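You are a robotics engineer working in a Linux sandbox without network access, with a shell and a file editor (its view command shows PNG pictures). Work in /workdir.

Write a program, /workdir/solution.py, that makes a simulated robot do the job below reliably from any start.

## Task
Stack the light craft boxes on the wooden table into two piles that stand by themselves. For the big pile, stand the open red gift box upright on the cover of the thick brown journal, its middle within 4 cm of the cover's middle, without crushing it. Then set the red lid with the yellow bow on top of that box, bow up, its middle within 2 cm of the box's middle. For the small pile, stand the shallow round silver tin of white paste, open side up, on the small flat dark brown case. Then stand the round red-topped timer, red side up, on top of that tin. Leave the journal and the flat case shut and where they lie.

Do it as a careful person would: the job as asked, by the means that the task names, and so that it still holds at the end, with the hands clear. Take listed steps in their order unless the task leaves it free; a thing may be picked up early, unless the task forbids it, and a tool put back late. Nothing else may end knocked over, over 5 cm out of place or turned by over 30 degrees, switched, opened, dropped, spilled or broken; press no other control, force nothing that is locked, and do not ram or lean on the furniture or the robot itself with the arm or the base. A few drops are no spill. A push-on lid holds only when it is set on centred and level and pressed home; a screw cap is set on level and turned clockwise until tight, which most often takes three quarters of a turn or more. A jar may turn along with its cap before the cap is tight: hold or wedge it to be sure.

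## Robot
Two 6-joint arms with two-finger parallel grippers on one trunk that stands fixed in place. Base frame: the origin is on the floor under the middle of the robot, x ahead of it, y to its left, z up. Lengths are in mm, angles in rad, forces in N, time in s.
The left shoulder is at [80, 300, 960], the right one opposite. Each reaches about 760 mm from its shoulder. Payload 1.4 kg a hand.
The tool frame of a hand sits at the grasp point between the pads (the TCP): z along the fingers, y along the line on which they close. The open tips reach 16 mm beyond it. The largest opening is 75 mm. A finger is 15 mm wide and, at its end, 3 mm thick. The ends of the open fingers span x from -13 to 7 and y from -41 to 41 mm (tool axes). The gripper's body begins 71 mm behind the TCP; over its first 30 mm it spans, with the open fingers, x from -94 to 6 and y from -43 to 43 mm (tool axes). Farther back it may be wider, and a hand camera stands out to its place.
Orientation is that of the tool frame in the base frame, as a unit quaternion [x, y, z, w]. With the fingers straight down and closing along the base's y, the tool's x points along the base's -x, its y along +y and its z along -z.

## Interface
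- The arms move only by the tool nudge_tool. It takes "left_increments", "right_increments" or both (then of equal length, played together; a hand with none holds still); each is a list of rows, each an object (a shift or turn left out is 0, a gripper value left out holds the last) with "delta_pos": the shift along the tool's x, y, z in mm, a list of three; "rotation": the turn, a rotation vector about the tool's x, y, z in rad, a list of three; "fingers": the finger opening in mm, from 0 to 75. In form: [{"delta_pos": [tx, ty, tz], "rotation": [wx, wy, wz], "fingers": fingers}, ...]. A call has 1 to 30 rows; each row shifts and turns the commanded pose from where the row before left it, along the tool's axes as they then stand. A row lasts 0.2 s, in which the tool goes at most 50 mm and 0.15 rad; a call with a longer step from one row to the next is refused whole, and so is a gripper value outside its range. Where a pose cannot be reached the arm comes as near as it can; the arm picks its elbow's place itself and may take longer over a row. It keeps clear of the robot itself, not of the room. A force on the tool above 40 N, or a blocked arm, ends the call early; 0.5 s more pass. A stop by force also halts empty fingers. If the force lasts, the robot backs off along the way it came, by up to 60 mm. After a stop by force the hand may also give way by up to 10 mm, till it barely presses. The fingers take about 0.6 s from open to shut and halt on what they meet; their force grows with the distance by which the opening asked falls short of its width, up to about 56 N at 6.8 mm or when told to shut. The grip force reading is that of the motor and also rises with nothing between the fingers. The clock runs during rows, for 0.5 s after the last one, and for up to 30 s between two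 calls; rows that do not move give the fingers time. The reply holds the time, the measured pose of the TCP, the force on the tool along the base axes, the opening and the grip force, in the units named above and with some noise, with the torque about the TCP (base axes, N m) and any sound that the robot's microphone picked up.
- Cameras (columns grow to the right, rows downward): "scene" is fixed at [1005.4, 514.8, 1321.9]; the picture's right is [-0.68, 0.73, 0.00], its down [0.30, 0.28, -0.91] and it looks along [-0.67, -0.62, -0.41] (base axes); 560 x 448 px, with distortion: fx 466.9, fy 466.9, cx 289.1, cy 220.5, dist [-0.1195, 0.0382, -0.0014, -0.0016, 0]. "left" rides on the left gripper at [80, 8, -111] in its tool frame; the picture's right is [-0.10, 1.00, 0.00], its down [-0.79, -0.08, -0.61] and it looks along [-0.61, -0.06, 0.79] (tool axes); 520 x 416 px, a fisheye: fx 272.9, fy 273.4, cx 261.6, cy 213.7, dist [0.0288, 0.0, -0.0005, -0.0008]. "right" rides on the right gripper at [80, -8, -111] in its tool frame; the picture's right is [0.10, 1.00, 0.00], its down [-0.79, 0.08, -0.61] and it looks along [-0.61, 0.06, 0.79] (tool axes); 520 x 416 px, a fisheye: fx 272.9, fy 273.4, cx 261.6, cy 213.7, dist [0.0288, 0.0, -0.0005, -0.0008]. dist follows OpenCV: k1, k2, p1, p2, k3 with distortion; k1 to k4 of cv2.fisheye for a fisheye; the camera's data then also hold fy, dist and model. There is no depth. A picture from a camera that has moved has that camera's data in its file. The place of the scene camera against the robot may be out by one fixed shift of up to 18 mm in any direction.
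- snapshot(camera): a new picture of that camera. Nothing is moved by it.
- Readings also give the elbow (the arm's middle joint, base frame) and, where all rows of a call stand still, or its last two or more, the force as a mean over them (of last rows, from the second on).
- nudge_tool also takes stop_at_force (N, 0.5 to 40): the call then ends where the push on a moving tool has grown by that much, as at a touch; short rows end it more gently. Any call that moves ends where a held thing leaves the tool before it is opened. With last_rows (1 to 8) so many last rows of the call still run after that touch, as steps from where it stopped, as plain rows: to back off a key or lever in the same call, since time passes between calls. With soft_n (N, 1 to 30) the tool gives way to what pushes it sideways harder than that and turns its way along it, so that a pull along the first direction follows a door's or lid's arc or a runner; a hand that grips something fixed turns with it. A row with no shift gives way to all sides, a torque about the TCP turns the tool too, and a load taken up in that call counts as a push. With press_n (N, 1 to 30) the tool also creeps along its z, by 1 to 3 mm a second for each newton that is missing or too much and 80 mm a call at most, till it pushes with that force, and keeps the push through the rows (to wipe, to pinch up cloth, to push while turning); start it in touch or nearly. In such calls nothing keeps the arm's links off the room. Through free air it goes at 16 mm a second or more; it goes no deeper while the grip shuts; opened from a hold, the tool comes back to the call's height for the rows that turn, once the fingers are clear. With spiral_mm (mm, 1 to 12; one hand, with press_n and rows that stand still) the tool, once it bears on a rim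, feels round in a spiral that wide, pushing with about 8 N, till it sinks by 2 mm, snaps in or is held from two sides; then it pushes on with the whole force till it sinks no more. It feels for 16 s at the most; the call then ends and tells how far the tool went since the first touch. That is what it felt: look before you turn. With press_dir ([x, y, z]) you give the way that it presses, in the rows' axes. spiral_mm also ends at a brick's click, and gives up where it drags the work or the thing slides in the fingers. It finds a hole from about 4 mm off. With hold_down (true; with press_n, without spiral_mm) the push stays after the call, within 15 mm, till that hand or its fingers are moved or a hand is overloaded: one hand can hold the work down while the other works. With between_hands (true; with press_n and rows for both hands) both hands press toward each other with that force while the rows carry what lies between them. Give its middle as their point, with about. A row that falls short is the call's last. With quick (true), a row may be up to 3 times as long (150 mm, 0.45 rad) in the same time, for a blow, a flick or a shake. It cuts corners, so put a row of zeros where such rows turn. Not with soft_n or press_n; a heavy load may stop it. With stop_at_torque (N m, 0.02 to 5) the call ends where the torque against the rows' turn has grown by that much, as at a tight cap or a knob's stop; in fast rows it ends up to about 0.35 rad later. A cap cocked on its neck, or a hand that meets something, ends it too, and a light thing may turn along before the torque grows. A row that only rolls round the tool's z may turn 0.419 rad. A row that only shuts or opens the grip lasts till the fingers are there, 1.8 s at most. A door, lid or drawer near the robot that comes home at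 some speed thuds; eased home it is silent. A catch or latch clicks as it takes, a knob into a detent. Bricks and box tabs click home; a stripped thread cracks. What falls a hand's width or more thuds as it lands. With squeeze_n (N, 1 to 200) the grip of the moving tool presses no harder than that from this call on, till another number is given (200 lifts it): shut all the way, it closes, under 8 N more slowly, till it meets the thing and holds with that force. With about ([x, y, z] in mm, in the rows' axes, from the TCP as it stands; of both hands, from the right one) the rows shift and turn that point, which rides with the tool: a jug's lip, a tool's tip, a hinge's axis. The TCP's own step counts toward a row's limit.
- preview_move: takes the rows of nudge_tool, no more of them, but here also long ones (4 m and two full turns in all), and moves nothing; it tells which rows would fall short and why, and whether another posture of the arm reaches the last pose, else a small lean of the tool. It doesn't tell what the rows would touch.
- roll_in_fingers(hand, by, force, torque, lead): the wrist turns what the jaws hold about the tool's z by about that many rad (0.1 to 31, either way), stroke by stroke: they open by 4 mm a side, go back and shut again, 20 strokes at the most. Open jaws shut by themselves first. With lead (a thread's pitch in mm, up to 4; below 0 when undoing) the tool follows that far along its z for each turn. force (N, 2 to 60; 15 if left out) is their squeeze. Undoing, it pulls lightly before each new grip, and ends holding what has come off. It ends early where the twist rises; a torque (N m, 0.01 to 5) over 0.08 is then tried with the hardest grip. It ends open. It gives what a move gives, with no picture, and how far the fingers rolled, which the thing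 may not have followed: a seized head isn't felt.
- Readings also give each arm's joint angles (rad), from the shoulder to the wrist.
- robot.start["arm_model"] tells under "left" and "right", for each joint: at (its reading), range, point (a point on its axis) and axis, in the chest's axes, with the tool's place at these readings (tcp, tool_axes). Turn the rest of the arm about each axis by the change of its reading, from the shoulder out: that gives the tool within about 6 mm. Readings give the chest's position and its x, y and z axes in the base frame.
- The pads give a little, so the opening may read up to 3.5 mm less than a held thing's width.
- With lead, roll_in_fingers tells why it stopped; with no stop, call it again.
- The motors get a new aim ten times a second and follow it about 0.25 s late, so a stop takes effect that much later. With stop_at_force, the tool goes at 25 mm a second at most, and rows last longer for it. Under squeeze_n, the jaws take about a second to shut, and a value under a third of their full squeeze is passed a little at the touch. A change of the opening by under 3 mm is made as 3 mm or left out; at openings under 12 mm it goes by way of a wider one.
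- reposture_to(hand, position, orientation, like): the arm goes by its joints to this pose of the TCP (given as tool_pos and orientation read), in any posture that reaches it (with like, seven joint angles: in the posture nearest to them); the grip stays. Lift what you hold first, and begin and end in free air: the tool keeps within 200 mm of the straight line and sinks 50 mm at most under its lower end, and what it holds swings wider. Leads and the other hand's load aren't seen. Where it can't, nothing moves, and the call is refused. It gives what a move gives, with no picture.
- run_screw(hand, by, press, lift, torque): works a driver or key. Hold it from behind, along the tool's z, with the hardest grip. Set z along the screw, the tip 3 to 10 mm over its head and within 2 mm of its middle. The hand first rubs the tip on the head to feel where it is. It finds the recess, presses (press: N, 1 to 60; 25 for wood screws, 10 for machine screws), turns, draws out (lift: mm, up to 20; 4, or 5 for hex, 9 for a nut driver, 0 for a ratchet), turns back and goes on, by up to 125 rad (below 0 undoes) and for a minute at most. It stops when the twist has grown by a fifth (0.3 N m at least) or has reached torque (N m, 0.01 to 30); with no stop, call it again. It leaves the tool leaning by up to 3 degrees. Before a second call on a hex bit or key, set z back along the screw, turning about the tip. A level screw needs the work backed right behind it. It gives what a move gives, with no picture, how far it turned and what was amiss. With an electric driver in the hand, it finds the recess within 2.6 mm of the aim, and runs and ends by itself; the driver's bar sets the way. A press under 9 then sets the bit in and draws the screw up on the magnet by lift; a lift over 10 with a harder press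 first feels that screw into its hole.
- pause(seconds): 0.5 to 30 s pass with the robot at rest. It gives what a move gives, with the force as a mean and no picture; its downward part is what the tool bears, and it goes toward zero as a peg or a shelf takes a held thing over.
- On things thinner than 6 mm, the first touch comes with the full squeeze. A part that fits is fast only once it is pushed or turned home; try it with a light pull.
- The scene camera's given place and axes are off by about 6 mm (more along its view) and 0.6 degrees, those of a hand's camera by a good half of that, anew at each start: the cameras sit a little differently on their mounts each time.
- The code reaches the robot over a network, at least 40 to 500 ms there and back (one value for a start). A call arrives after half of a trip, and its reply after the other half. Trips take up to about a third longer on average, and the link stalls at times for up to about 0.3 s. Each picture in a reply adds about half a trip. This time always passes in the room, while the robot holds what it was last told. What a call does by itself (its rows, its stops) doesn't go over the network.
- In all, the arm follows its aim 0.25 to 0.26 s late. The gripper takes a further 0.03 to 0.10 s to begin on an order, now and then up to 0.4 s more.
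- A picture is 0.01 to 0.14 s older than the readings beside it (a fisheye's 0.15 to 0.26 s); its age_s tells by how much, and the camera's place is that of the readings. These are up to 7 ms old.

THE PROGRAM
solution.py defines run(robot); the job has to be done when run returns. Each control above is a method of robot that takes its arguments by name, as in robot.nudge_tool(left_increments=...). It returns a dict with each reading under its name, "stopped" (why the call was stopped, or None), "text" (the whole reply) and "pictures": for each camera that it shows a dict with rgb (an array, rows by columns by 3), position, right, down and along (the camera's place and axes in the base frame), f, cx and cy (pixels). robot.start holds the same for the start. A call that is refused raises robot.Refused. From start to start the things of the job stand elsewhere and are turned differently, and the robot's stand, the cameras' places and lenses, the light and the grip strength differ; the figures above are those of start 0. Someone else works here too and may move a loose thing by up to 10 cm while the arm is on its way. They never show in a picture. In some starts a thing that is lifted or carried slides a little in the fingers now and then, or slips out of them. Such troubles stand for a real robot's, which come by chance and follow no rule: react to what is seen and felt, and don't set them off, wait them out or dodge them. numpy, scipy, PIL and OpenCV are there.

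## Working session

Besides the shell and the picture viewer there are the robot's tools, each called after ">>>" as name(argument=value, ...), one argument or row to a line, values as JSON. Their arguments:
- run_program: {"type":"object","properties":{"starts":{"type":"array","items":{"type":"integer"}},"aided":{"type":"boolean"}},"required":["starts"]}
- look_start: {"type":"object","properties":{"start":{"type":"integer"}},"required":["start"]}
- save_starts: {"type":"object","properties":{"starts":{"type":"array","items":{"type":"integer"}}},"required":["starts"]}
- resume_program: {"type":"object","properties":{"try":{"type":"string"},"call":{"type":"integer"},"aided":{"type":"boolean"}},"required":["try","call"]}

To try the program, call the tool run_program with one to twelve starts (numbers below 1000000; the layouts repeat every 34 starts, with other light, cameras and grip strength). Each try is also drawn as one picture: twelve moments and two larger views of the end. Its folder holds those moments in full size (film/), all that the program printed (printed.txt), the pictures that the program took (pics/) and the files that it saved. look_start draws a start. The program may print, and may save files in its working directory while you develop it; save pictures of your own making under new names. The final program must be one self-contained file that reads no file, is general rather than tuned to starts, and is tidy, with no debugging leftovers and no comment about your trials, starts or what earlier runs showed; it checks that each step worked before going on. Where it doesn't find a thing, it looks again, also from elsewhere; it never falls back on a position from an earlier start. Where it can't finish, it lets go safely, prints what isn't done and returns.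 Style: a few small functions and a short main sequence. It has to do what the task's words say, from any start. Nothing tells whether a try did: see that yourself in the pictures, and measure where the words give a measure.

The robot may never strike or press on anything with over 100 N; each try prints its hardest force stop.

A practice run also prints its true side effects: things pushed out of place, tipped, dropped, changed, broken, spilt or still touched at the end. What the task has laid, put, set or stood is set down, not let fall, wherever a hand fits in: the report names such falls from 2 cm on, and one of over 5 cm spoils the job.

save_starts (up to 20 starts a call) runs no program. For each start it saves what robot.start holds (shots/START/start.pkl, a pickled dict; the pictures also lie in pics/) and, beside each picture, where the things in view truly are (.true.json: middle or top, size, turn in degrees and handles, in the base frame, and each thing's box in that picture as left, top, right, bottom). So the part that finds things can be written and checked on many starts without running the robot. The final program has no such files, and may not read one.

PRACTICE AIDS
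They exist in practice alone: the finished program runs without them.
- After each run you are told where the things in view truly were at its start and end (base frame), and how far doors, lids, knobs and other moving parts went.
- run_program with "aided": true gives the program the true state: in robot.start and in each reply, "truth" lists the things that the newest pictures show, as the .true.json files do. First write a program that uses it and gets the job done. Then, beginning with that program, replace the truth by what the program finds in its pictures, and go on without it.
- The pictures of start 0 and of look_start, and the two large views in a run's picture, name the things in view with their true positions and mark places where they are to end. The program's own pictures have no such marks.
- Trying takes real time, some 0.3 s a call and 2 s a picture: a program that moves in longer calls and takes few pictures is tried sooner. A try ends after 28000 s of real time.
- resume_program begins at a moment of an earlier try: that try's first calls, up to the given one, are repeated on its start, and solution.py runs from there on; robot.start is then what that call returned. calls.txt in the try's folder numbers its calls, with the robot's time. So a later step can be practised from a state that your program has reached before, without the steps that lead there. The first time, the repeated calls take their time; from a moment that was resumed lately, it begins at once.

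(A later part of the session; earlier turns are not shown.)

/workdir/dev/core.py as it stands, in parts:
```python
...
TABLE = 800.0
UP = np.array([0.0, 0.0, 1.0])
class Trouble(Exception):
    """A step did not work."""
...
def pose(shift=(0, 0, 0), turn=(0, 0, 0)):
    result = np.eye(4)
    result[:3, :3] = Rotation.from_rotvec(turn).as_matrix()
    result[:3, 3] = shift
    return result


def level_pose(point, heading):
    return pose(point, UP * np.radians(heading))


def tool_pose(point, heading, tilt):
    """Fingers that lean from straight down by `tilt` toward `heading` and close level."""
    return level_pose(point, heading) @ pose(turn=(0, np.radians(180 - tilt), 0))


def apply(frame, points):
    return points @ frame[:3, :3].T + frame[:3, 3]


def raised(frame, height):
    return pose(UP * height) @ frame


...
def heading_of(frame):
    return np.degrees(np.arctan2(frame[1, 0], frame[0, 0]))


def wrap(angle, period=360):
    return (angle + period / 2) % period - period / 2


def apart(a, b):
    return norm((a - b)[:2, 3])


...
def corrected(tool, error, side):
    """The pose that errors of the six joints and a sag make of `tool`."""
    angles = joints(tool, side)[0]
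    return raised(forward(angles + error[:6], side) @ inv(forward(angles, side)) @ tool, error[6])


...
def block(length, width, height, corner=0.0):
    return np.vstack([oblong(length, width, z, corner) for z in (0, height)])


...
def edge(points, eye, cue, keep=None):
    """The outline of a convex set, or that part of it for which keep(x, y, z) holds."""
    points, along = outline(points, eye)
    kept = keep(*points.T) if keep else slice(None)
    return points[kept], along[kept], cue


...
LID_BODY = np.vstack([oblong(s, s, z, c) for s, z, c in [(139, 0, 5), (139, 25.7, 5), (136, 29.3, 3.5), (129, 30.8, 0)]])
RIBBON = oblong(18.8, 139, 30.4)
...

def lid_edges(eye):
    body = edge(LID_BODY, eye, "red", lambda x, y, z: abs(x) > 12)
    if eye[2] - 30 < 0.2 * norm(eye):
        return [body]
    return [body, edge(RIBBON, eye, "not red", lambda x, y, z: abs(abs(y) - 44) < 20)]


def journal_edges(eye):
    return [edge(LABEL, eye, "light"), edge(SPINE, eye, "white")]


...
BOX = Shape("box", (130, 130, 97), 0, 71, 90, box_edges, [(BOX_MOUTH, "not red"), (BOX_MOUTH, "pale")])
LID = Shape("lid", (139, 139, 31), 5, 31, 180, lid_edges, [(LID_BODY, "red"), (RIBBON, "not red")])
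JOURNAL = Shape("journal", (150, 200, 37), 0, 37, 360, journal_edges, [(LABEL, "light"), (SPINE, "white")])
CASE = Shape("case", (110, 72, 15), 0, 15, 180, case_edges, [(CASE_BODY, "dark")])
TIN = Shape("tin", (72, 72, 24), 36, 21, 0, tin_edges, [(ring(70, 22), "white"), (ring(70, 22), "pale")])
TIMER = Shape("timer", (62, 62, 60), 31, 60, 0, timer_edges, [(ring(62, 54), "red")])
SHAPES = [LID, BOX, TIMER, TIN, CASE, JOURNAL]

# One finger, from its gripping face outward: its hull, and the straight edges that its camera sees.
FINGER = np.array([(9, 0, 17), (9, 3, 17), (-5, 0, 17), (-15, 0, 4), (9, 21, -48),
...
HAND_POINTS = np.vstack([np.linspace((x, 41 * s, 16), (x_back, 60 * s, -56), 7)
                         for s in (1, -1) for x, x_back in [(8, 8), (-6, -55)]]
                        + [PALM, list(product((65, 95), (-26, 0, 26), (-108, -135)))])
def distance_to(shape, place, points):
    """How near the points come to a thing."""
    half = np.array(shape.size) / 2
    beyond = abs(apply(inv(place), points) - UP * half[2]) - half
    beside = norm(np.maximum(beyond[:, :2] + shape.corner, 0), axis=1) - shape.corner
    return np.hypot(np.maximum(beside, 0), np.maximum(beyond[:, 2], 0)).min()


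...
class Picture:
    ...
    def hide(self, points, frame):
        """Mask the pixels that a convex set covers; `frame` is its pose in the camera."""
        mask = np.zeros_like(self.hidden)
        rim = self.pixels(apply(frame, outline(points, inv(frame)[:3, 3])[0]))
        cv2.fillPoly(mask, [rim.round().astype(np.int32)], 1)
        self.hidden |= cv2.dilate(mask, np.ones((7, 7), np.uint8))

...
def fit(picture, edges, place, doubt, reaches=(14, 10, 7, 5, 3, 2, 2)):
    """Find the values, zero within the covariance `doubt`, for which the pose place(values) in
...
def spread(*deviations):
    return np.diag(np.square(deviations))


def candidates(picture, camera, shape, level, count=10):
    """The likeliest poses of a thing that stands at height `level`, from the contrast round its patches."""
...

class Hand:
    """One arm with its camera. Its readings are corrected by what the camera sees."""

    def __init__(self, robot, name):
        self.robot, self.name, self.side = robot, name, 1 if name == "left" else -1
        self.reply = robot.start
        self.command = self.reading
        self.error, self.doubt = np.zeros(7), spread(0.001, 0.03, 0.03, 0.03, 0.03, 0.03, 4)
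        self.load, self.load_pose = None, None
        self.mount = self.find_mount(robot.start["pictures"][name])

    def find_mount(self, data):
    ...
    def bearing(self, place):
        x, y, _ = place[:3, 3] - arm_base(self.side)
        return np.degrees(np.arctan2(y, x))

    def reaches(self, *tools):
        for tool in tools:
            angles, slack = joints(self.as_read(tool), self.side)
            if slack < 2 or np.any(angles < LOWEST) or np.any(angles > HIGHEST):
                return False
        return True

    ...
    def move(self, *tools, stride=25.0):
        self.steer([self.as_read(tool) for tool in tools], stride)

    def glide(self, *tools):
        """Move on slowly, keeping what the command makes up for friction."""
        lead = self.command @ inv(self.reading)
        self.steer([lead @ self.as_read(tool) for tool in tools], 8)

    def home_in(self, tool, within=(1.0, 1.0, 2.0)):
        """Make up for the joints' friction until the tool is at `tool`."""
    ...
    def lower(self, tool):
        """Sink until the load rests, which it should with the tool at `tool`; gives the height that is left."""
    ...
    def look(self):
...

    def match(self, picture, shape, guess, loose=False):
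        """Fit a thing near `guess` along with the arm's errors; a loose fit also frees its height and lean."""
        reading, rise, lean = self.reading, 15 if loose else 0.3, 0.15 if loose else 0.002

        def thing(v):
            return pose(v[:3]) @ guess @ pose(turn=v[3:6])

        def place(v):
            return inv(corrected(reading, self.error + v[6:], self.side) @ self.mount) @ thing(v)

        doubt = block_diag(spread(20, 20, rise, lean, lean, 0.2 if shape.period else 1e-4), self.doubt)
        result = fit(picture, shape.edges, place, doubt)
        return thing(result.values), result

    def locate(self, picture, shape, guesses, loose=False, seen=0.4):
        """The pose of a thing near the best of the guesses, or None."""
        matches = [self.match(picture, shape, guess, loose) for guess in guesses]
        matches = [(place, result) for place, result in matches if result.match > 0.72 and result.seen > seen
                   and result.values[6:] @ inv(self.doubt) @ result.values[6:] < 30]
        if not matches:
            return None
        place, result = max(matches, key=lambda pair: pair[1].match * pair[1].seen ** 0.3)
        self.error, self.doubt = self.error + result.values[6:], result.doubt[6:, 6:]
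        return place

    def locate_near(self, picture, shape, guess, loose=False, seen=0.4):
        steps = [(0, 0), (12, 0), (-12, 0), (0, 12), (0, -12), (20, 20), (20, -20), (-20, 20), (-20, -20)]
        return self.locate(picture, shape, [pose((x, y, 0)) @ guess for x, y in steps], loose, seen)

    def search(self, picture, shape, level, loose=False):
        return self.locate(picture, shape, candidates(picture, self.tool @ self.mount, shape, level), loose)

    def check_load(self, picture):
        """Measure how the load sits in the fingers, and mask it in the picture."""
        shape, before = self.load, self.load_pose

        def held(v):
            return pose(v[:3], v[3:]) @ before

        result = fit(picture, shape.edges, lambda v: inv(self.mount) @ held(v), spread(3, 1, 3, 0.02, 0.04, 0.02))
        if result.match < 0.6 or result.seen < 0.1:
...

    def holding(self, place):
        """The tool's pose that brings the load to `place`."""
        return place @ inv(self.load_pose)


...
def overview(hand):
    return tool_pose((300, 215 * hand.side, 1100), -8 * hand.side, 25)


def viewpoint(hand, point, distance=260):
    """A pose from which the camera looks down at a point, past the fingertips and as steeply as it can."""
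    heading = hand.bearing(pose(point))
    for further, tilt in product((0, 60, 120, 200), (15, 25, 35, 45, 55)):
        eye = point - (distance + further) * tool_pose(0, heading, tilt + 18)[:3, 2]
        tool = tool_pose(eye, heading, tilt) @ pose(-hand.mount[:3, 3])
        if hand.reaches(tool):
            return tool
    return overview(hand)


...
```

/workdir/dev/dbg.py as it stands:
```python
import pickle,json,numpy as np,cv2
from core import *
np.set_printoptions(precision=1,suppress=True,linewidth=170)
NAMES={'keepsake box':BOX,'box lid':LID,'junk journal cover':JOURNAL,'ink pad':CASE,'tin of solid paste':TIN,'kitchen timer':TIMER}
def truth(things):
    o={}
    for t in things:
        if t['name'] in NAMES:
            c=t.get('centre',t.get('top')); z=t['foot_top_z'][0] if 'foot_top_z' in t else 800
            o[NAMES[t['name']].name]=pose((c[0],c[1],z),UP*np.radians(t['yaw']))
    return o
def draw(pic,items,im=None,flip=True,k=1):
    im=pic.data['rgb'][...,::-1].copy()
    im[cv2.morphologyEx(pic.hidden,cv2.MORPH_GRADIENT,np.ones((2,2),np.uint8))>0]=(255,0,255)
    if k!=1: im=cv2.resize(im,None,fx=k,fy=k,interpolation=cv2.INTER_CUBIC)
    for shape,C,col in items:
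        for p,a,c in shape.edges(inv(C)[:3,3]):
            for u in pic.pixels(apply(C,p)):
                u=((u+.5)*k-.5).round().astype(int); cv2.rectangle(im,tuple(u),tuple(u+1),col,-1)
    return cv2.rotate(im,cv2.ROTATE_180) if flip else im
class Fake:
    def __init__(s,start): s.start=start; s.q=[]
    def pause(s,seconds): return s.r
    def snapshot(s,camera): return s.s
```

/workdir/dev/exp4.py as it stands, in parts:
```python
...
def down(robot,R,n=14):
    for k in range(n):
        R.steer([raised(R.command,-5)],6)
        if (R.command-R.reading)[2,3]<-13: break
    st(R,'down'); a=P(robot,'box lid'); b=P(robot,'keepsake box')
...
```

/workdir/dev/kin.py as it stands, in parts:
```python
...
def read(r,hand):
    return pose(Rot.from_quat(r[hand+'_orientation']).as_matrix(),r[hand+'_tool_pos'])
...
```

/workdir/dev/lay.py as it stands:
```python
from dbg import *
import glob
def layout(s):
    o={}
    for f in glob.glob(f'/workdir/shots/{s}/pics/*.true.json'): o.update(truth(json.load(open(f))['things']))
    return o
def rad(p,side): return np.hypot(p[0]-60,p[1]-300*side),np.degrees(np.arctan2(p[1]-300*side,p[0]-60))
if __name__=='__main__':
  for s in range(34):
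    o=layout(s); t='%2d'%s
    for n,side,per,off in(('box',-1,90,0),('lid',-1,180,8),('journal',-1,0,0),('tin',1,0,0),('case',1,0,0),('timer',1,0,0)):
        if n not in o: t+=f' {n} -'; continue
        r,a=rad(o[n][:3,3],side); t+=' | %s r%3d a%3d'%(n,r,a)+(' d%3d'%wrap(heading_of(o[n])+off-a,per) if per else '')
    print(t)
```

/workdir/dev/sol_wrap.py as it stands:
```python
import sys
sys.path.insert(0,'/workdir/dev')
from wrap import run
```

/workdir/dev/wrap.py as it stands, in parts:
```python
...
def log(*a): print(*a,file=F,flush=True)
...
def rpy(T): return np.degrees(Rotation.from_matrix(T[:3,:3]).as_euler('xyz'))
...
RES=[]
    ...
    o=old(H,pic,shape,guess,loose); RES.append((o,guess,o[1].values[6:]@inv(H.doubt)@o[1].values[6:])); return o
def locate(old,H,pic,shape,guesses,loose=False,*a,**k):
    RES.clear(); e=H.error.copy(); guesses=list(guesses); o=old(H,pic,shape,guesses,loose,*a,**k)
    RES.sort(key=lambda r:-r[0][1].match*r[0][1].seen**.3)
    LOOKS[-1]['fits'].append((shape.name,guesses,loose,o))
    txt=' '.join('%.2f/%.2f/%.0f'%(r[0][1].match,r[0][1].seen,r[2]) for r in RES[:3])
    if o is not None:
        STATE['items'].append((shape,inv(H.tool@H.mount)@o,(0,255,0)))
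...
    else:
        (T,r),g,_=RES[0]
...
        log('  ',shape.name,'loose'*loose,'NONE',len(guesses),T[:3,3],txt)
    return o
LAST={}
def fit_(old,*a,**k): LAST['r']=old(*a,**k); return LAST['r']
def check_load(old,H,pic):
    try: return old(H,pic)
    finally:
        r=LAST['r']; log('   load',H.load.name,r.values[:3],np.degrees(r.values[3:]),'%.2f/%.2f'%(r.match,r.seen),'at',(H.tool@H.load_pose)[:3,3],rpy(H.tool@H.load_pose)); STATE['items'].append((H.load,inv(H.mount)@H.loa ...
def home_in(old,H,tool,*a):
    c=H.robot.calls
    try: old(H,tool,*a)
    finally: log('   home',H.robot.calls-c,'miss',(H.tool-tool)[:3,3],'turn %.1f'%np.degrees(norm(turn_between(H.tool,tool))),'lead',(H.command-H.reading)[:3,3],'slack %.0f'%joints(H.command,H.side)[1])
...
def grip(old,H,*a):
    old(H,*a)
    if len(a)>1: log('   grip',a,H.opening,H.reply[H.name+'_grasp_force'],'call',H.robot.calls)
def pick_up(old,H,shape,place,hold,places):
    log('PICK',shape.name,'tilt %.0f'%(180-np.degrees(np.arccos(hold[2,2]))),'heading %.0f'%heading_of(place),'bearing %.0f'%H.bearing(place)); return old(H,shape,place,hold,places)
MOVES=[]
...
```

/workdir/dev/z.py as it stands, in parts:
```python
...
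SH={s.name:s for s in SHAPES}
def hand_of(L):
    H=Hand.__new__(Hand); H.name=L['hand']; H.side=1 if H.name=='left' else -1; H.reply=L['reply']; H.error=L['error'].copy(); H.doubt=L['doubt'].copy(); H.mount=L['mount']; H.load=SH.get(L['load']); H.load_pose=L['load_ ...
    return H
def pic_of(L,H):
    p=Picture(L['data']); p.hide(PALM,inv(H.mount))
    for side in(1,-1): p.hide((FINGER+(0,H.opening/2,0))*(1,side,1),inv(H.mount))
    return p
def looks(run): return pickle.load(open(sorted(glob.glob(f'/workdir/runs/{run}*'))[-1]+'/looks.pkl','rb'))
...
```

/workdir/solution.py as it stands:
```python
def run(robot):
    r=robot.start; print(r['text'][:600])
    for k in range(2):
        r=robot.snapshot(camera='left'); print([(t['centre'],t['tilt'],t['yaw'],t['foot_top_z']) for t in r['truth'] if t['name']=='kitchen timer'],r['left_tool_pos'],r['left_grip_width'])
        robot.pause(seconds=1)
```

>>> resume_program(
  try="017_start1",
  call=206,
  aided=true,
)

```text
start 1: the program crashed; ended at 307 s after 1 calls; force stops 0; side effects: timer is still touched; picture: runs/021_start1/film.png
truly, at the start (base frame, mm): keepsake box middle [580.0, -340.0, 848.0], turned 93.0 degrees; junk journal cover top [740.0, -131.0, 837.0], turned -154.0 degrees; box lid middle [470.0, -115.0, 826.0], turned -39.0 degrees; tin of solid paste middle [449.0, 44.0, 812.0], turned 97.0 degrees; ink pad middle [580.0, 216.0, 807.0], turned 92.0 degrees; kitchen timer middle [421.0, 224.0, 817.0], turned 38.0 degrees; dial middle [421.0, 224.0, 848.0], turned to 0.0 degrees (shut 0.0, open 355.0); ink pad lid middle [580.0, 216.0, 814.0], turned to -0.0 degrees (shut 0.0, open 180.0); wooden clapper middle [498.0, 630.0, 821.0], turned -90.0 degrees
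truly, at the end (base frame, mm): keepsake box middle [741.0, -123.0, 886.0], turned 99.0 degrees; box lid middle [742.0, -122.0, 934.0], turned 9.0 degrees; tin of solid paste middle [581.0, 218.0, 828.0], turned 113.0 degrees; ink pad middle [580.0, 216.0, 807.0], turned 92.0 degrees; kitchen timer middle [575.0, 218.0, 899.0], turned 39.0 degrees; dial middle [575.0, 218.0, 929.0], turned to 0.0 degrees (shut 0.0, open 355.0); ink pad lid middle [580.0, 216.0, 814.0], turned to -0.0 degrees (shut 0.0, open 180.0); filler flap middle [790.0, 288.0, 914.0], turned to 0.0 degrees (shut 0.0, open 125.0); spray button middle [793.0, 300.0, 943.0], slid to -0.0 (shut 0.0, open 5.0); heat dial middle [810.0, 376.0, 885.0], turned to 0.0 degrees (shut 0.0, open 270.0); iron middle [807.0, 362.0, 880.0], turned -103.0 degrees; wool pressing mat middle [850.0, 353.0, 810.0], turned -90.0 degrees; cream muslin middle [863.0, 361.0, 817.0], its own corners [[754.0, 502.0, 817.0], [761.0, 218.0, 817.0], [970.0, 224.0, 817.0], [965.0, 500.0, 817.0]], 100% lying open; towel middle [860.0, 358.0, 802.0], its own corners [[639.0, 698.0, 802.0], [642.0, 20.0, 802.0], [1081.0, 15.0, 802.0], [1078.0, 697.0, 802.0]], 100% lying open; grey power button middle [827.0, 444.0, 931.0], slid to -0.0 (shut 0.0, open 2.0); torn freezer paper middle [859.0, 382.0, 817.0], its own corners [[733.0, 529.0, 818.0], [728.0, 178.0, 818.0], [993.0, 209.0, 818.0], [979.0, 603.0, 818.0]], 100% lying open
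truly, parts that move: dial turns from 0 (shut) to 355 (open) degrees: 0 at the start, 0 to 0 on the way, 0 at the end; ink pad lid turns from 0 (shut) to 180 (open) degrees: -0 at the start, -0 to -0 on the way, -0 at the end; journal cover turns from 0 (shut) to 115 (open) degrees: -0 at the start, -0 to -0 on the way, -0 at the end; trigger turns from 0 (shut) to 17 (open) degrees: -0 at the start, -0 to -0 on the way, -0 at the end; filler flap turns from 0 (shut) to 125 (open) degrees: 0 at the start, 0 to 0 on the way, 0 at the end; spray button slides from 0 (shut) to 5 (open) mm: -0 at the start, -0 to -0 on the way, -0 at the end; heat dial turns from 0 (shut) to 270 (open) degrees: 0 at the start, 0 to 0 on the way, 0 at the end; grey power button slides from 0 (shut) to 2 (open) mm: -0 at the start, -0 to -0 on the way, -0 at the end
t: 306.6
left_tool_pos: [573.5, 218.3, 913.8]
left_orientation: [0.123, 0.957, -0.027, 0.261]
left_ft_force: [-6.8, 0.4, -3.9]
left_ft_torque: [0.03, -0.08, 0.04]
left_grip_width: 61.8
left_grasp_force: 9.4
left_joint angles: [0.152, 0.675, 0.0, 1.225, 0.71, 1.529, -0.093]
left_elbow: [243.0, 272.0, 1165.9]
right_tool_pos: [299.9, -212.0, 1097.4]
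right_orientation: [-0.096, 0.97, 0.027, 0.221]
right_ft_force: [0.4, -0.2, 0.0]
right_ft_torque: [0.03, -0.01, 0.05]
right_grip_width: 75.0
right_grasp_force: 0.0
right_joint angles: [0.367, -0.202, 0.0, 1.543, 1.358, 1.634, 0.155]
right_elbow: [29.0
Traceback (most recent call last):
  File "solution.py", line 4, in run
    r=robot.snapshot(camera='left'); print([(t['centre'],t['tilt'],t['yaw'],t['foot_top_z']) for t in r['truth'] if t['name']=='kitchen timer'],r['left_tool_pos'],r['left_grip_width'])
                                                                                                                                                ~^^^^^^^^^^^^^^^^^
KeyError: 'left_tool_pos'
```

```bash
cd /workdir/dev; cp sol_wrap.py ../solution.py; cp core.py core_old.py; python - <<'E'
s=open('core.py').read()

# ---- shapes
old=s[s.index('def lid_edges'):s.index('def journal_edges')]
new='''def lid_edges(eye, lowest=-1):
    body = edge(LID_BODY, eye, "red", lambda x, y, z: (abs(x) > 12) & (z > lowest))
    if eye[2] - 30 < 0.2 * norm(eye):
        return [body]
    return [body, edge(RIBBON, eye, "not red", lambda x, y, z: abs(abs(y) - 44) < 20)]


'''
s=s.replace(old,new)
s=s.replace('''SHAPES = [LID, BOX, TIMER, TIN, CASE, JOURNAL]
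''','''SHAPES = [LID, BOX, TIMER, TIN, CASE, JOURNAL]
LID_ON_BOX = LID._replace(edges=lambda eye: lid_edges(eye, lowest=1))  # its lower edge is red on red
''')

# ---- hand
s=s.replace('''        self.load, self.load_pose = None, None
''','''        self.load, self.load_pose = None, None
        self.known = {}
''')
s=s.replace('''                self.command = self.reading
                raise Trouble(f"the {self.name} arm stopped short''','''                self.command = self.reading
                if "left the tool" in self.reply["text"]:
                    self.load = None
                    raise Trouble(f"the {self.name} hand has lost its load")
                raise Trouble(f"the {self.name} arm stopped short''')
old=s[s.index('    def match(self'):s.index('    def holding(self')]
new='''    def match(self, picture, shape, guess, loose=False):
        """Fit a thing near `guess` along with the arm's errors; a loose fit also frees its height and lean."""
        reading, rise, lean = self.reading, 15 if loose else 0.3, 0.15 if loose else 0.002
        if shape is LID and guess[2, 3] > TABLE + 60:
            shape = LID_ON_BOX

        def thing(v):
            return pose(v[:3]) @ guess @ pose(turn=v[3:6])

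        def place(v):
            return inv(corrected(reading, self.error + v[6:], self.side) @ self.mount) @ thing(v)

        doubt = block_diag(spread(20, 20, rise, lean, lean, 0.2 if shape.period else 1e-4), self.doubt)
        result = fit(picture, shape.edges, place, doubt)
        return thing(result.values), result

    def locate(self, picture, shape, guesses, loose=False, seen=0.4):
        """Note the pose of a thing near the best of the guesses; tells whether it is there."""
        matches = [self.match(picture, shape, guess, loose) for guess in guesses]
        matches = [(place, result) for place, result in matches if result.match > 0.72 and result.seen > seen
                   and result.values[6:] @ inv(self.doubt) @ result.values[6:] < 30]
        if not matches:
            return False
        place, result = max(matches, key=lambda pair: pair[1].match * pair[1].seen ** 0.3)
        self.error, self.doubt = self.error + result.values[6:], result.doubt[6:, 6:]
        sighting = Sighting(place, result.doubt[:2, 6:] @ inv(self.doubt), self.error)
        if shape.name in self.known and not loose:
            self.reconcile(shape, sighting)
        self.known[shape.name] = sighting
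        return True

    def reconcile(self, shape, sighting):
        """If a thing has not been moved, the gap between two sightings of it tells of the arm's errors."""
        earlier = self.known[shape.name]
        gap, slope = (self.where(shape) - sighting.place)[:3, 3], sighting.slope - earlier.slope
        weight = inv(slope @ self.doubt @ slope.T + spread(3, 3))
        if earlier.slope.any() and abs(gap[2]) < 2 and gap[:2] @ weight @ gap[:2] < 10:
            gain = self.doubt @ slope.T @ weight
            self.error, self.doubt = self.error + gain @ gap[:2], self.doubt - gain @ slope @ self.doubt

    def where(self, shape):
        place, slope, error = self.known[shape.name]
        return pose((*slope @ (self.error - error), 0)) @ place

    def expect(self, shape, place):
        self.known[shape.name] = Sighting(place, np.zeros((2, 7)), self.error)

    def locate_again(self, picture, shape, loose=False, seen=0.4):
        steps = [(0, 0), (12, 0), (-12, 0), (0, 12), (0, -12), (20, 20), (20, -20), (-20, 20), (-20, -20)]
        return self.locate(picture, shape, [pose((x, y, 0)) @ self.where(shape) for x, y in steps], loose, seen)

    def search(self, picture, shape, level, loose=False):
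        return self.locate(picture, shape, candidates(picture, self.tool @ self.mount, shape, level), loose)

    def check_load(self, picture):
        """Measure how the load sits in the fingers, where it may have slid or swung, and mask it in the picture."""
        def measure(guess, doubt):
            def held(v):
                return pose(v[:3], v[3:]) @ guess

            result = fit(picture, self.load.edges, lambda v: inv(self.mount) @ held(v), doubt)
            return result.match * (result.seen > 0.1), held(result.values)

        fits = [measure(self.load_pose, spread(3, 1, 3, 0.02, 0.04, 0.02))]
        if fits[0][0] < 0.8:
            fits += [measure(pose(-self.tool[2, :3] * slide, (0, swing, 0)) @ self.load_pose, spread(5, 1, 5, 0.04, 0.1, 0.04))
                     for slide, swing in product((0, 6, 12), (0, -0.13, 0.13, -0.26, 0.26))]
        match, load_pose = max(fits, key=lambda pair: pair[0])
        if match < 0.6:
            raise Trouble(f"the {self.load.name} does not sit right in the fingers")
        self.load_pose = load_pose
        picture.hide(block(*self.load.size, self.load.corner), inv(self.mount) @ load_pose)

'''
s=s.replace(old,new)
s=s.replace('''class Hand:
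''','''# `slope` tells how the place's x and y would change with the arm's errors, then taken to be `error`.
Sighting = namedtuple("Sighting", "place slope error")


class Hand:
''')

old=s[s.index('def viewpoint('):]
new='''def viewpoint(hand, point, distance=260, aside=0):
    """A pose from which the camera looks down at a point, past the fingertips and as steeply as it can."""
    heading = hand.bearing(pose(point)) + aside
    for further, tilt in product((0, 60, 120, 200), (15, 25, 35, 45, 55)):
        eye = point - (distance + further) * tool_pose(0, heading, tilt + 18)[:3, 2]
        tool = tool_pose(eye, heading, tilt) @ pose(-hand.mount[:3, 3])
        if hand.reaches(tool):
            return tool
    return overview(hand)


def survey(hand):
    """Note what stands on the table in sight of the overview."""
    picture = hand.look()
    for shape in SHAPES:
        hand.search(picture, shape, TABLE)


def seek(hand, shape, levels):
    """Look over the table from one viewpoint after another for a thing at one of the levels."""
    spots = [(470, 150), (450, 330), (680, 130), (450, -30)]
    for tool in [overview(hand)] + [viewpoint(hand, np.array([x, y * hand.side, TABLE]), 340) for x, y in spots]:
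        hand.move(tool)
        picture = hand.look()
        if any(hand.search(picture, shape, level, loose) for loose in (False, True) for level in levels):
            return
    raise Trouble(f"the {shape.name} is not to be found")


def find(hand, shape, levels=(TABLE,)):
    """Take a close look at a thing; if it is not where it was, seek it and look from another side."""
    for distance, aside in [(260, 0), (290, 20), (290, -20), (340, 0)]:
        if shape.name not in hand.known:
            seek(hand, shape, levels)
        guess = hand.where(shape)
        hand.move(viewpoint(hand, guess[:3, 3] + UP * shape.size[2] * 0.7, distance, aside))
        picture = hand.look()
        if not (hand.locate_again(picture, shape) or any(hand.search(picture, shape, level) for level in levels)
                or hand.locate_again(picture, shape, loose=True)):
            del hand.known[shape.name]
        elif apart(hand.where(shape), guess) < 50:
            return
    raise Trouble(f"the {shape.name} cannot be made out")


# ---------------------------------------------------------------- planning a move

def bow_hold(behind, tilt):
    """Across the bow's near loop, which is turned a little against the lid."""
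    return level_pose(0, 8) @ tool_pose((-behind, 0, 49), 0, tilt)


# `holds` are poses of the tool on the thing, those that reach farthest last. `way_in` are steps
# (back, up) from there by which the open fingers come in. `closing` are openings on the way to the
# squeeze, which spare a thin wall the full force of the first touch. `widths` bound a good hold.
Grip = namedtuple("Grip", "holds way_in closing squeeze widths lift")
GRIPS = {
    "box": Grip([tool_pose((-15, 64, 89), 0, tilt) for tilt in (50, 55, 60, 64, 68, 72)],
                [(60, 55), (0, 30), (0, 0)], (14, 2.5), 11, (1.8, 6), 115),
    "lid": Grip([bow_hold(26, 60), bow_hold(34, 63)], [(30, 55), (0, 25), (0, 0)], (29,), 15, (13, 21), 60),
    "tin": Grip([tool_pose((-4, 0, 26), 0, tilt) for tilt in (30, 38, 46)],
                [(35, 45), (35, 0)], (), 16, (66, 74), 75),
    "timer": Grip([tool_pose((-4, 0, 28), 0, tilt) for tilt in (30, 38, 46)],
                  [(35, 60), (35, 0)], (), 18, (56, 65), 75),
}


def way_in(shape, place, hold):
    return [place @ pose((-back, 0, up)) @ hold for back, up in GRIPS[shape.name].way_in]


def lid_way(box):
    """The lid comes down with its near left corner first and outside the box, slides till its
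    skirt lies against the walls there, and then swings level and down."""
    steps = [(-6, 27, 1), (-8, 6, 1), (4, 6, 1), (5, -12, 0.2), (4, -26, 0)]
    return [box @ pose((slide, -slide, 97 + rise), np.radians((-7.5, -7.5, 0)) * lean) for slide, rise, lean in steps]


def way_down(shape, base):
    """The last poses of a thing that is put on `base`, the pose of what is to bear it."""
    if shape is LID:
        return lid_way(base)
    top = {"box": JOURNAL, "tin": CASE, "timer": TIN}[shape.name].top
    return [raised(base, top + 22 if shape is BOX else top + 42), raised(base, top)]


def turned(hand, place, period):
    """The poses that look the same as `place`, those first that face away from the arm."""
    options = [place @ level_pose(0, heading) for heading in range(0, 360, period or 15)]
    return sorted(options, key=lambda option: abs(wrap(heading_of(option) - hand.bearing(place))))


def roomiest(hand, options, tools_for, ignore):
    """Of the poses whose tools the arm reaches, an early one that keeps the hand clear of other things, or None."""
    others = [shape for shape in SHAPES if shape.name in hand.known.keys() - ignore]
    best, best_score = None, -np.inf
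    for rank, option in enumerate(options):
        tools = tools_for(option)
        points = np.vstack([apply(tool, HAND_POINTS) for tool in tools])
        room = min([20] + [distance_to(shape, hand.where(shape), points) for shape in others])
        if room > 3 and room - rank > best_score and hand.reaches(*tools):
            best, best_score = option, room - rank
    return best


def plan_pick(hand, shape, hold):
    def tools_for(place):
        return way_in(shape, place, hold) + [place @ hold, raised(place @ hold, GRIPS[shape.name].lift)]

    return roomiest(hand, turned(hand, hand.where(shape), shape.period), tools_for, {shape.name})


def box_spot(hand, journal):
    """Where the box goes: as near the cover's middle as the hand can later bring the lid."""
    middle = level_pose(journal[:3, 3], hand.bearing(journal))
    for back in range(5, 31):
        spot = middle @ level_pose((-back, 0, 0), -8)
        box = raised(spot, JOURNAL.top) @ pose((6, 0, 0))
        if hand.reaches(*(lid @ GRIPS["lid"].holds[-1] for lid in lid_way(box))):
            break
    return spot


def plan_put(hand, shape, base, hold):
    place = hand.where(base)
    if shape is BOX:
        options = [box_spot(hand, place)]
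    else:
        options = turned(hand, place, base.period if shape is LID else 0)
    return roomiest(hand, options, lambda spot: [step @ hold for step in way_down(shape, spot)], {shape.name, base.name})


def plan(hand, shape, base):
    """A hold that serves at both ends, and the thing's pose as it is taken; None if there is none."""
    for hold in GRIPS[shape.name].holds:
        if plan_put(hand, shape, base, hold) is not None and (place := plan_pick(hand, shape, hold)) is not None:
            return hold, place
    return None


# ---------------------------------------------------------------- taking and putting

def pick_up(hand, shape, place, hold):
    """Come in with a look on the way and one at the end, grip gently and lift; gives where the thing stood."""
    grip = GRIPS[shape.name]
    turn = inv(hand.where(shape)) @ place
    hover = way_in(shape, place, hold)[0]
    hand.move(raised(hover, max(hand.tool[2, 3] - hover[2, 3] - 40, 0) / 2), hover)
    for last in (False, True):
        if not hand.locate_again(hand.look(), shape, seen=0.15) or apart(hand.where(shape), place) > 20:
            raise Trouble(f"the {shape.name} is no longer where it was")
        place = hand.where(shape) @ turn
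        if not last:
            hand.move(*way_in(shape, place, hold)[1:], stride=12)
        hand.home_in(way_in(shape, place, hold)[-1], (1, 1, 2) if last else (2, 2, 2.5))
    if grip.way_in[-1] != (0, 0):
        hand.glide(place @ hold)
        hand.home_in(place @ hold, (1.5, 1.5, 2))
    for opening in grip.closing:
        hand.grip(opening)
    hand.grip(0, grip.squeeze)
    hand.expect(shape, place)
    if not grip.widths[0] < hand.opening < grip.widths[1]:
        raise Trouble(f"the fingers missed the {shape.name}")
    hand.load, hand.load_pose = shape, inv(hand.tool) @ place
    hand.move(raised(hand.tool, 25), stride=8)
    return place


def set_down(hand, place):
    """Lower the load till it rests at `place`, let go and draw the fingers back."""
    hand.lower(hand.holding(place))
    hand.expect(hand.load, place)
    let_go(hand)


def let_go(hand):
    hand.load = None
    hand.grip(min(hand.opening + 40, 75))
    hand.move(raised(hand.tool @ pose(UP * -45), 25), stride=10)
    hand.grip(75)


def sight(hand, base, seen=0.4):
    """Check the load, and look past it at the thing that is to bear it; tells whether that has stayed put."""
    picture, guess = hand.look(), hand.where(base)
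    hand.check_load(picture)
    if not (hand.locate_again(picture, base, seen=seen) or hand.search(picture, base, guess[2, 3])):
        raise Trouble(f"the {base.name} is no longer where it was")
    return apart(hand.where(base), guess) < 20


def aim(hand, base):
    spot = plan_put(hand, hand.load, base, inv(hand.load_pose))
    if spot is None:
        raise Trouble(f"the hand cannot bring the {hand.load.name} to the {base.name}")
    return way_down(hand.load, spot)


def put_box(hand, journal):
    """The box hides half of the picture, so the journal is sighted from its right."""
    place = hand.where(journal)
    hand.move(level_pose(place[:3, 3], hand.bearing(place)) @ tool_pose((-230, -70, 225), -22, 48))
    sight(hand, journal)
    above, goal = aim(hand, journal)
    hand.move(hand.holding(goal @ pose((-150, 0, 75))), hand.holding(above), stride=18)
    hand.check_load(hand.look())
    hand.home_in(hand.holding(above), (2, 2, 6))
    set_down(hand, goal)


def put_lid(hand, box):
    above = aim(hand, box)[0]
    lid = hand.tool @ hand.load_pose
    risen = level_pose((*lid[:2, 3], above[2, 3] + 10), hand.bearing(lid))
    hand.move(hand.holding(risen), hand.holding(raised(above, 8)), stride=18)
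    for _ in range(4):
        hand.home_in(hand.holding(above), (2, 2, 4))
        sight(hand, box, seen=0.08)
        above, outside, against, sunk, goal = aim(hand, box)
        hand.home_in(hand.holding(above), (2, 2, 5))
        hand.home_in(hand.holding(outside), (2.5, 2.5, 2.5))
        hand.home_in(hand.holding(against), (2, 2, 5))
        hand.glide(hand.holding(sunk))
        if hand.lower(hand.holding(goal)) < 8:
            hand.expect(LID, goal)
            return let_go(hand)
        hand.move(raised(hand.tool, 30), hand.holding(raised(above, 12)), stride=8)
    raise Trouble("the lid does not go onto the box")


def put_round(hand, base):
    for _ in range(3):
        above = hand.holding(aim(hand, base)[0])
        hand.move(raised(above, max(hand.tool[2, 3] - above[2, 3], 0)), above, stride=18)
        if sight(hand, base):
            break
    goal = aim(hand, base)[-1]
    hand.move(hand.holding(raised(goal, 14)), stride=12)
    hand.check_load(hand.look())
    hand.home_in(hand.holding(raised(goal, 14)), (1, 1, 5))
    set_down(hand, goal)


def turn_lid(hand):
    """Turn the lid a quarter turn where it lies, so that its bow points away from the arm."""
    for tilt in (25, 35, 45):
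        hold = bow_hold(0, tilt)
        place = plan_pick(hand, LID, hold)
        if place is None:
            continue
        turn = level_pose(0, -90 * np.sign(wrap(heading_of(place) + 8 - hand.bearing(place))))
        if hand.reaches(place @ turn @ hold, raised(place @ turn @ hold, 70)):
            place = pick_up(hand, LID, place, hold)
            hand.move(*(hand.holding(raised(step, 45)) for step in (place, place @ turn)), stride=15)
            hand.check_load(hand.look())
            hand.move(hand.holding(raised(place @ turn, 14)), stride=12)
            hand.home_in(hand.holding(raised(place @ turn, 14)), (2, 2, 5))
            return set_down(hand, place @ turn)
    raise Trouble("the hand cannot take the lid by its bow")


def carry(hand, shape, base):
    """Take a thing and put it on its base; if that fails with the thing still in hand, put it back."""
    if (chosen := plan(hand, shape, base)) is None:
        if shape is not LID:
            raise Trouble(f"the hand cannot bring the {shape.name} to the {base.name}")
        return turn_lid(hand)
    hold, place = chosen
    place = pick_up(hand, shape, place, hold)
    lifted = raised(place @ hold, max(TABLE + GRIPS[shape.name].lift - place[2, 3], 40))
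    try:
        hand.move(lifted, stride=18)
        {"box": put_box, "lid": put_lid}.get(shape.name, put_round)(hand, base)
    except Trouble:
        if hand.load and hand.opening > GRIPS[shape.name].widths[0]:
            hand.move(raised(hand.tool, 25), lifted, hand.holding(raised(place, 20)), stride=15)
            set_down(hand, place)
        raise


# ---------------------------------------------------------------- the job

def stands_on(hand, shape, base):
    place, under = hand.where(shape), hand.where(base)
    near = {"box": 36, "lid": 12, "tin": 16, "timer": 9}[shape.name]
    return apart(place, under) < near and abs((place - under)[2, 3] - base.top) < 7 and place[2, 2] > 0.993


def stack(hand, pile):
    """Put the last thing of a pile on the one before, and try again till a look shows it there."""
    *lower, shape = pile
    for attempt in range(7):
        try:
            if not lower:
                find(hand, shape)
                return True
            base = lower[-1]
            find(hand, shape, (TABLE, hand.where(base)[2, 3] + base.top))
            if stands_on(hand, shape, base):
                return True
            uncovered = apart(hand.where(shape), hand.where(base)) > shape.size[0]
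            if attempt == 6 or attempt > 0 and uncovered and not stack(hand, lower):
                return False
            carry(hand, shape, base)
        except Trouble as trouble:
            print(f"Trying again: {trouble}.")
            let_go(hand)
    return False


def run(robot):
    right, left = Hand(robot, "right"), Hand(robot, "left")
    for hand in (right, left):
        hand.move(raised(hand.tool, max(970 - hand.tool[2, 3], 0)), overview(hand))
    for hand, pile in [(right, (JOURNAL, BOX, LID)), (left, (CASE, TIN, TIMER))]:
        survey(hand)
        for height in (1, 2, 3):
            if not stack(hand, pile[:height]):
                print("Not done: the pile of " + ", ".join(shape.name for shape in pile) + " is unfinished.")
                break
        hand.move(overview(hand))
'''
s=s.replace(old,new)
open('core.py','w').write(s)

w=open('wrap.py').read()
old=w[w.index("def locate(old"):w.index("LAST={}")]
new='''def locate(old,H,pic,shape,guesses,loose=False,*a,**k):
    RES.clear(); e=H.error.copy(); guesses=list(guesses); ok=old(H,pic,shape,guesses,loose,*a,**k); o=H.where(shape) if ok else None
    RES.sort(key=lambda r:-r[0][1].match*r[0][1].seen**.3)
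    LOOKS[-1]['fits'].append((shape.name,guesses,loose,o))
    txt=' '.join('%.2f/%.2f/%.0f'%(r[0][1].match,r[0][1].seen,r[2]) for r in RES[:1 if len(guesses)==9 else 2])
    if o is not None:
        STATE['items'].append((shape,inv(H.tool@H.mount)@o,(0,255,0)))
        log('  ',shape.name,'loose'*loose,o[:3,3],rpy(o),'d',(o-guesses[0])[:2,3] if len(guesses)==9 else 'S',txt,'err',np.r_[np.degrees(H.error[1:6]),H.error[6]])
    else:
        (T,r),g,_=RES[0]
        if len(guesses)==9: STATE['items'].append((shape,inv(corrected(H.reading,e+r.values[6:],H.side)@H.mount)@T,(0,0,255)))
        log('  ',shape.name,'loose'*loose,'NONE',len(guesses),T[:3,3],txt)
    return ok
'''
w=w.replace(old,new)
w=w.replace("def fit_(old,*a,**k): LAST['r']=old(*a,**k); return LAST['r']","def fit_(old,*a,**k): r=old(*a,**k); LAST.setdefault('all',[]).append(r); return r")
old=w[w.index("def check_load(old"):w.index("def home_in(old")]
new='''def check_load(old,H,pic):
    LAST['all']=[]; b=H.load_pose
    try: return old(H,pic)
    finally:
        r=max(LAST['all'],key=lambda r:r.match); d=H.load_pose@inv(b); log('   load',H.load.name,d[:3,3],rpy(d),'%.2f/%.2f n%d'%(r.match,r.seen,len(LAST['all'])),'at',(H.tool@H.load_pose)[:3,3],rpy(H.tool@H.load_pose)); STATE['items'].append((H.load,inv(H.mount)@H.load_pose,(0,255,255)))
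'''
w=w.replace(old,new)
w=w.replace("def pick_up(old,H,shape,place,hold,places):","def pick_up(old,H,shape,place,hold):").replace("old(H,shape,place,hold,places)","old(H,shape,place,hold)")
w=w.replace("    if len(a)>1: log('   grip'","    if a[0]<3: log('   grip'")
open('wrap.py','w').write(w)
z=open('z.py').read()
z=z.replace("H.command=H.reading","H.command=H.reading; H.known={}")
open('z.py','w').write(z)
E
cat > t9.py <<'E'
# offline replay of the estimator with and without reconcile
from z import *
import core,sys
from lay import layout
for run in sys.argv[1:]:
    A=looks(run)
    for hand in('right','left'):
        out={}
        for mode in(0,1):
            H=None; rec=[]
            for L in [l for l in A if l['hand']==hand]:
                G=hand_of(L)
                if H is not None: G.error,G.doubt,G.known=H.error,H.doubt+spread(0,.002,.002,.003,.003,.003,1),H.known
                H=G; p=pic_of(L,H)
                if not mode: H.known={}
                if H.load: H.known.pop(H.load.name,None); 
                if H.load:
                    try: H.check_load(p)
                    except Trouble: pass
                for name,g,loose,o in L['fits']:
                    if o is not None and not loose:
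                        C=inv(corrected(H.reading,L['error'],H.side)@H.mount)
                        H.locate(p,SH[name],[pose((x,y,0))@o for x,y in((0,0),(10,0),(-10,0),(0,10),(0,-10))],seen=.08)
                tz=None
                if H.load and H.load.name in('tin','timer'): tz=(H.tool@H.load_pose)[2,3]-truth(L['truth'])[H.load.name][2,3]
                rec.append((L['n'],L['tag'],H.reading,H.error.copy(),tz))
            out[mode]=rec
            side=H.side
            print(run,hand,'rec'*mode or '   ','dz vs final',' '.join('%d'%round((corrected(r,e,side)-corrected(r,rec[-1][3],side))[2,3]) for n,t,r,e,tz in rec if t in('pick_up','sight'))[:70],'| load dz',' '.join('%.0f'%tz for *_,tz in rec if tz is not None),'| err',np.r_[np.degrees(H.error[1:6]),H.error[6]])
E
time python t9.py 016 017_start1 017_start2 017_start3
```

```text
016 right     dz vs final 1 -1 0 -1 0 -1 -1 0 0 0 -1 | load dz  | err [ 0.3 -0.4 -0.5  1.4 -0.9  1.3]
016 right rec dz vs final 1 0 0 -1 -1 -1 -1 0 0 0 -1 | load dz  | err [ 0.2  0.4 -1.1  1.5 -1.   3.2]
016 left     dz vs final 1 1 1 1 1 1 1 1 0 1 0 0 1 1 | load dz -1 -2 2 2 | err [-0.2 -0.6 -2.3  0.2 -0.5 -0.2]
016 left rec dz vs final -1 -1 -1 -1 -1 -1 -1 -1 -1 -1 -1 0 1 0 | load dz -3 -4 1 1 | err [ 0.1  0.  -3.6  0.5 -1.   2.9]
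017_start1 right     dz vs final -1 0 -1 0 0 0 0 0 1 1 1 0 | load dz  | err [ 0.6 -0.2  0.8 -1.9  2.9  3.2]
017_start1 right rec dz vs final -2 -1 -1 0 0 0 0 0 1 1 1 0 | load dz  | err [ 0.7  0.   0.4 -1.9  2.9  4.6]
017_start1 left     dz vs final -2 -2 -1 -1 0 0 0 0 | load dz -1 -1 -1 -1 | err [ 0.6  0.1  1.5 -0.3 -0.6  3.7]
017_start1 left rec dz vs final -1 -2 -1 -1 0 0 0 0 | load dz -1 -1 -1 -1 | err [ 0.5 -0.   1.8 -0.5 -0.7  2.3]
017_start2 right     dz vs final -1 -2 -1 -2 -2 -2 -2 -2 -1 -1 | load dz  | err [ 0.8 -1.2  1.7  1.5 -2.7  0.4]
017_start2 right rec dz vs final 0 -1 0 -1 -1 -1 -1 -1 -2 -2 | load dz  | err [ 0.6  0.1  0.7  1.9 -3.   3.4]
017_start2 left     dz vs final -2 -2 -1 0 0 0 | load dz -1 -2 -2 -2 | err [ 1.2 -0.   2.1  0.2 -0.2  4.2]
017_start2 left rec dz vs final -2 -2 -2 0 0 0 | load dz -0 -1 -0 -1 | err [ 0.8 -0.3  3.3  0.2 -0.6  1.7]
017_start3 right     dz vs final 0 -1 0 -1 0 0 | load dz  | err [ 0.6 -0.8 -0.1 -0.8  0.8 -0. ]
017_start3 right rec dz vs final 0 0 0 -1 -1 0 | load dz  | err [ 0.7 -0.4 -0.5 -0.9  1.   2.1]
017_start3 left     dz vs final -1 -1 -2 0 0 0 | load dz -2 -1 -1 -0 | err [0.7 0.2 0.9 0.4 0.1 2.6]
017_start3 left rec dz vs final 0 0 -1 0 0 0 | load dz -1 -1 -0 0 | err [ 0.5 -0.3  1.8  0.8 -0.9  0.4]
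real	0m49.565s
user	0m49.321s
sys	0m0.368s
```

```bash
cd /workdir/dev; cat > t3.py <<'E'
from lay import *
import core,time
d=pickle.load(open('../shots/0/start.pkl','rb')); F=Fake(d); R,L=Hand(F,'right'),Hand(F,'left')
SH={s.name:s for s in SHAPES}
for s in range(34):
    P=layout(s); t='%2d'%s
    for H in(R,L):
        H.known={}
        for k in P: H.expect(SH[k],P[k])
    for H,sh,b in((R,BOX,JOURNAL),(R,LID,BOX),(L,TIN,CASE),(L,TIMER,TIN)):
        c=plan(H,sh,b)
        if c is None:
            t+=f' | {sh.name} NONE'; hold=GRIPS[sh.name].holds[-1]
            if sh is LID:
                ok=[tl for tl in(25,35,45) if plan_pick(H,LID,bow_hold(0,tl)) is not None]; H.expect(LID,P['lid']@level_pose(0,90)); t+=f'{ok}{plan(H,sh,b) is not None}'
        else: hold,pl=c; t+=' | %s t%2.0f h%4.0f'%(sh.name,180-np.degrees(np.arccos(hold[2,2])),wrap(heading_of(pl)-H.bearing(pl)))
        spot=plan_put(H,sh,b,hold)
        if spot is None: t+=' NOPUT'; break
        H.expect(sh,way_down(sh,spot)[-1]); t+='>%3.0f'%wrap(heading_of(spot)-H.bearing(spot))
        if sh is BOX: t+=' back%2.0f'%apart(spot,P['journal'])
    print(t)
E
python t3.py
```

```text
 0 | box t50 h  37> -8 back 5 | lid t60 h  59> -8 | tin t30 h  -1> -5 | timer t30 h  -6> -5
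 1 | box t60 h   7> -8 back 5 | lid t60 h -63> -8 | tin t30 h  -5> -4 | timer t30 h   5> -4
 2 | box t55 h -22> -8 back 5 | lid t60 h -22> -8 | tin t30 h  -4>  3 | timer t30 h   2>  3
 3 | box t55 h  43> -8 back 5 | lid t60 h -37> -8 | tin t30 h  -3> -5 | timer t30 h  -5> -5
 4 | box t64 h  11> -8 back 5 | lid t60 h  34> -8 | tin t30 h   1>  2 | timer t30 h   7>  2
 5 | box t55 h  30> -8 back 5 | lid t60 h -29> -8 | tin t30 h   6>  2 | timer t38 h  -6>  2
 6 | box t55 h -38> -8 back 5 | lid t60 h -27> -8 | tin t30 h   7>  3 | timer t30 h  -7>  3
 7 | box t50 h  15> -8 back 5 | lid t60 h  52> -8 | tin t30 h  -7> 13 | timer t30 h   6> -2
 8 | box t60 h  30> -8 back 5 | lid t60 h -14> -8 | tin t30 h   6> -5 | timer t30 h   1> -5
 9 | box t60 h   1> -8 back 5 | lid t60 h -24> -8 | tin t30 h -17>  1 | timer t30 h   1>  1
10 | box t50 h  -9> -8 back 5 | lid t60 h  48> -8 | tin t30 h   5>  7 | timer t30 h   4>  7
11 | box t50 h  17> -8 back 5 | lid t60 h -29> -8 | tin t30 h  -7> -5 | timer t30 h  -5> -5
12 | box t55 h -12> -8 back 5 | lid t60 h  44> -8 | tin t30 h   3>  4 | timer t30 h  -2>  4
13 | box t60 h  -3> -8 back 5 | lid t60 h  68> -8 | tin t30 h  -6>  3 | timer t38 h  -1>  3
14 | box t50 h -42> -8 back 5 | lid t60 h  13> -8 | tin t30 h  -7>  3 | timer t30 h   1>  3
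15 | box t60 h  -2> -8 back 5 | lid t60 h  61> -8 | tin t30 h  -6>  6 | timer t30 h  -0>  6
16 | box t64 h  25> -8 back 5 | lid t60 h -58> -8 | tin t30 h   4>  3 | timer t30 h   5>  3
17 | box t50 h -19> -8 back 5 | lid t60 h -27> -8 | tin t30 h  -0>  6 | timer t30 h  -4>  6
18 | box t68 h  10> -8 back 5 | lid t60 h -23> -8 | tin t30 h  -1>  1 | timer t30 h   7>  1
19 | box t50 h  -7> -8 back 5 | lid t60 h  49> -8 | tin t30 h   2> -2 | timer t30 h  -4> -2
20 | box t50 h  11> -8 back 5 | lid t60 h -25> -8 | tin t30 h   1>  7 | timer t30 h  -7>  7
21 | box t55 h  -4> -8 back 5 | lid t60 h -30> -8 | tin t30 h  -3> -3 | timer t30 h  -5> -3
22 | box t50 h   5> -8 back 5 | lid t60 h  56> -8 | tin t30 h  -1>-19 | timer t30 h -19> -4
23 | box t68 h  20> -8 back 5 | lid t60 h -35> -8 | tin t30 h  15>  3 | timer t30 h  -2>  3
24 | box t72 h  -5> -8 back11 | lid t63 h -82> -8 | tin t30 h   3> -4 | timer t30 h   7> -4
25 | box t68 h  -7> -8 back 5 | lid t63 h  56> -8 | tin t30 h  -5>  6 | timer t30 h  -7>  6
26 | box t55 h -12> -8 back 5 | lid t60 h  63> -8 | tin t30 h  36> -4 | timer t30 h  -3> -4
27 | box t72 h  -2> -8 back29 | lid t63 h  38> -8 | tin t30 h   7>  5 | timer t30 h   7>  5
28 | box t64 h -10> -8 back 5 | lid t60 h  25> -8 | tin t30 h   4>  6 | timer t30 h   2>  6
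29 | box t55 h -20> -8 back 5 | lid t60 h  69> -8 | tin t30 h  -5> -1 | timer t30 h   4> -1
30 | box t64 h  13> -8 back 5 | lid t60 h  -9> -8 | tin t30 h  -4>  1 | timer t30 h   4>  1
31 | box t50 h -29> -8 back 5 | lid NONE[25, 35, 45]True> -8 | tin t30 h   5>  7 | timer t30 h   4>  7
32 | box t60 h  44> -8 back 5 | lid t60 h  47> -8 | tin t30 h  19>  7 | timer t30 h   7>  7
33 | box t60 h  -3> -8 back 5 | lid t60 h  18> -8 | tin t30 h   2> -1 | timer t30 h   2> -1
```

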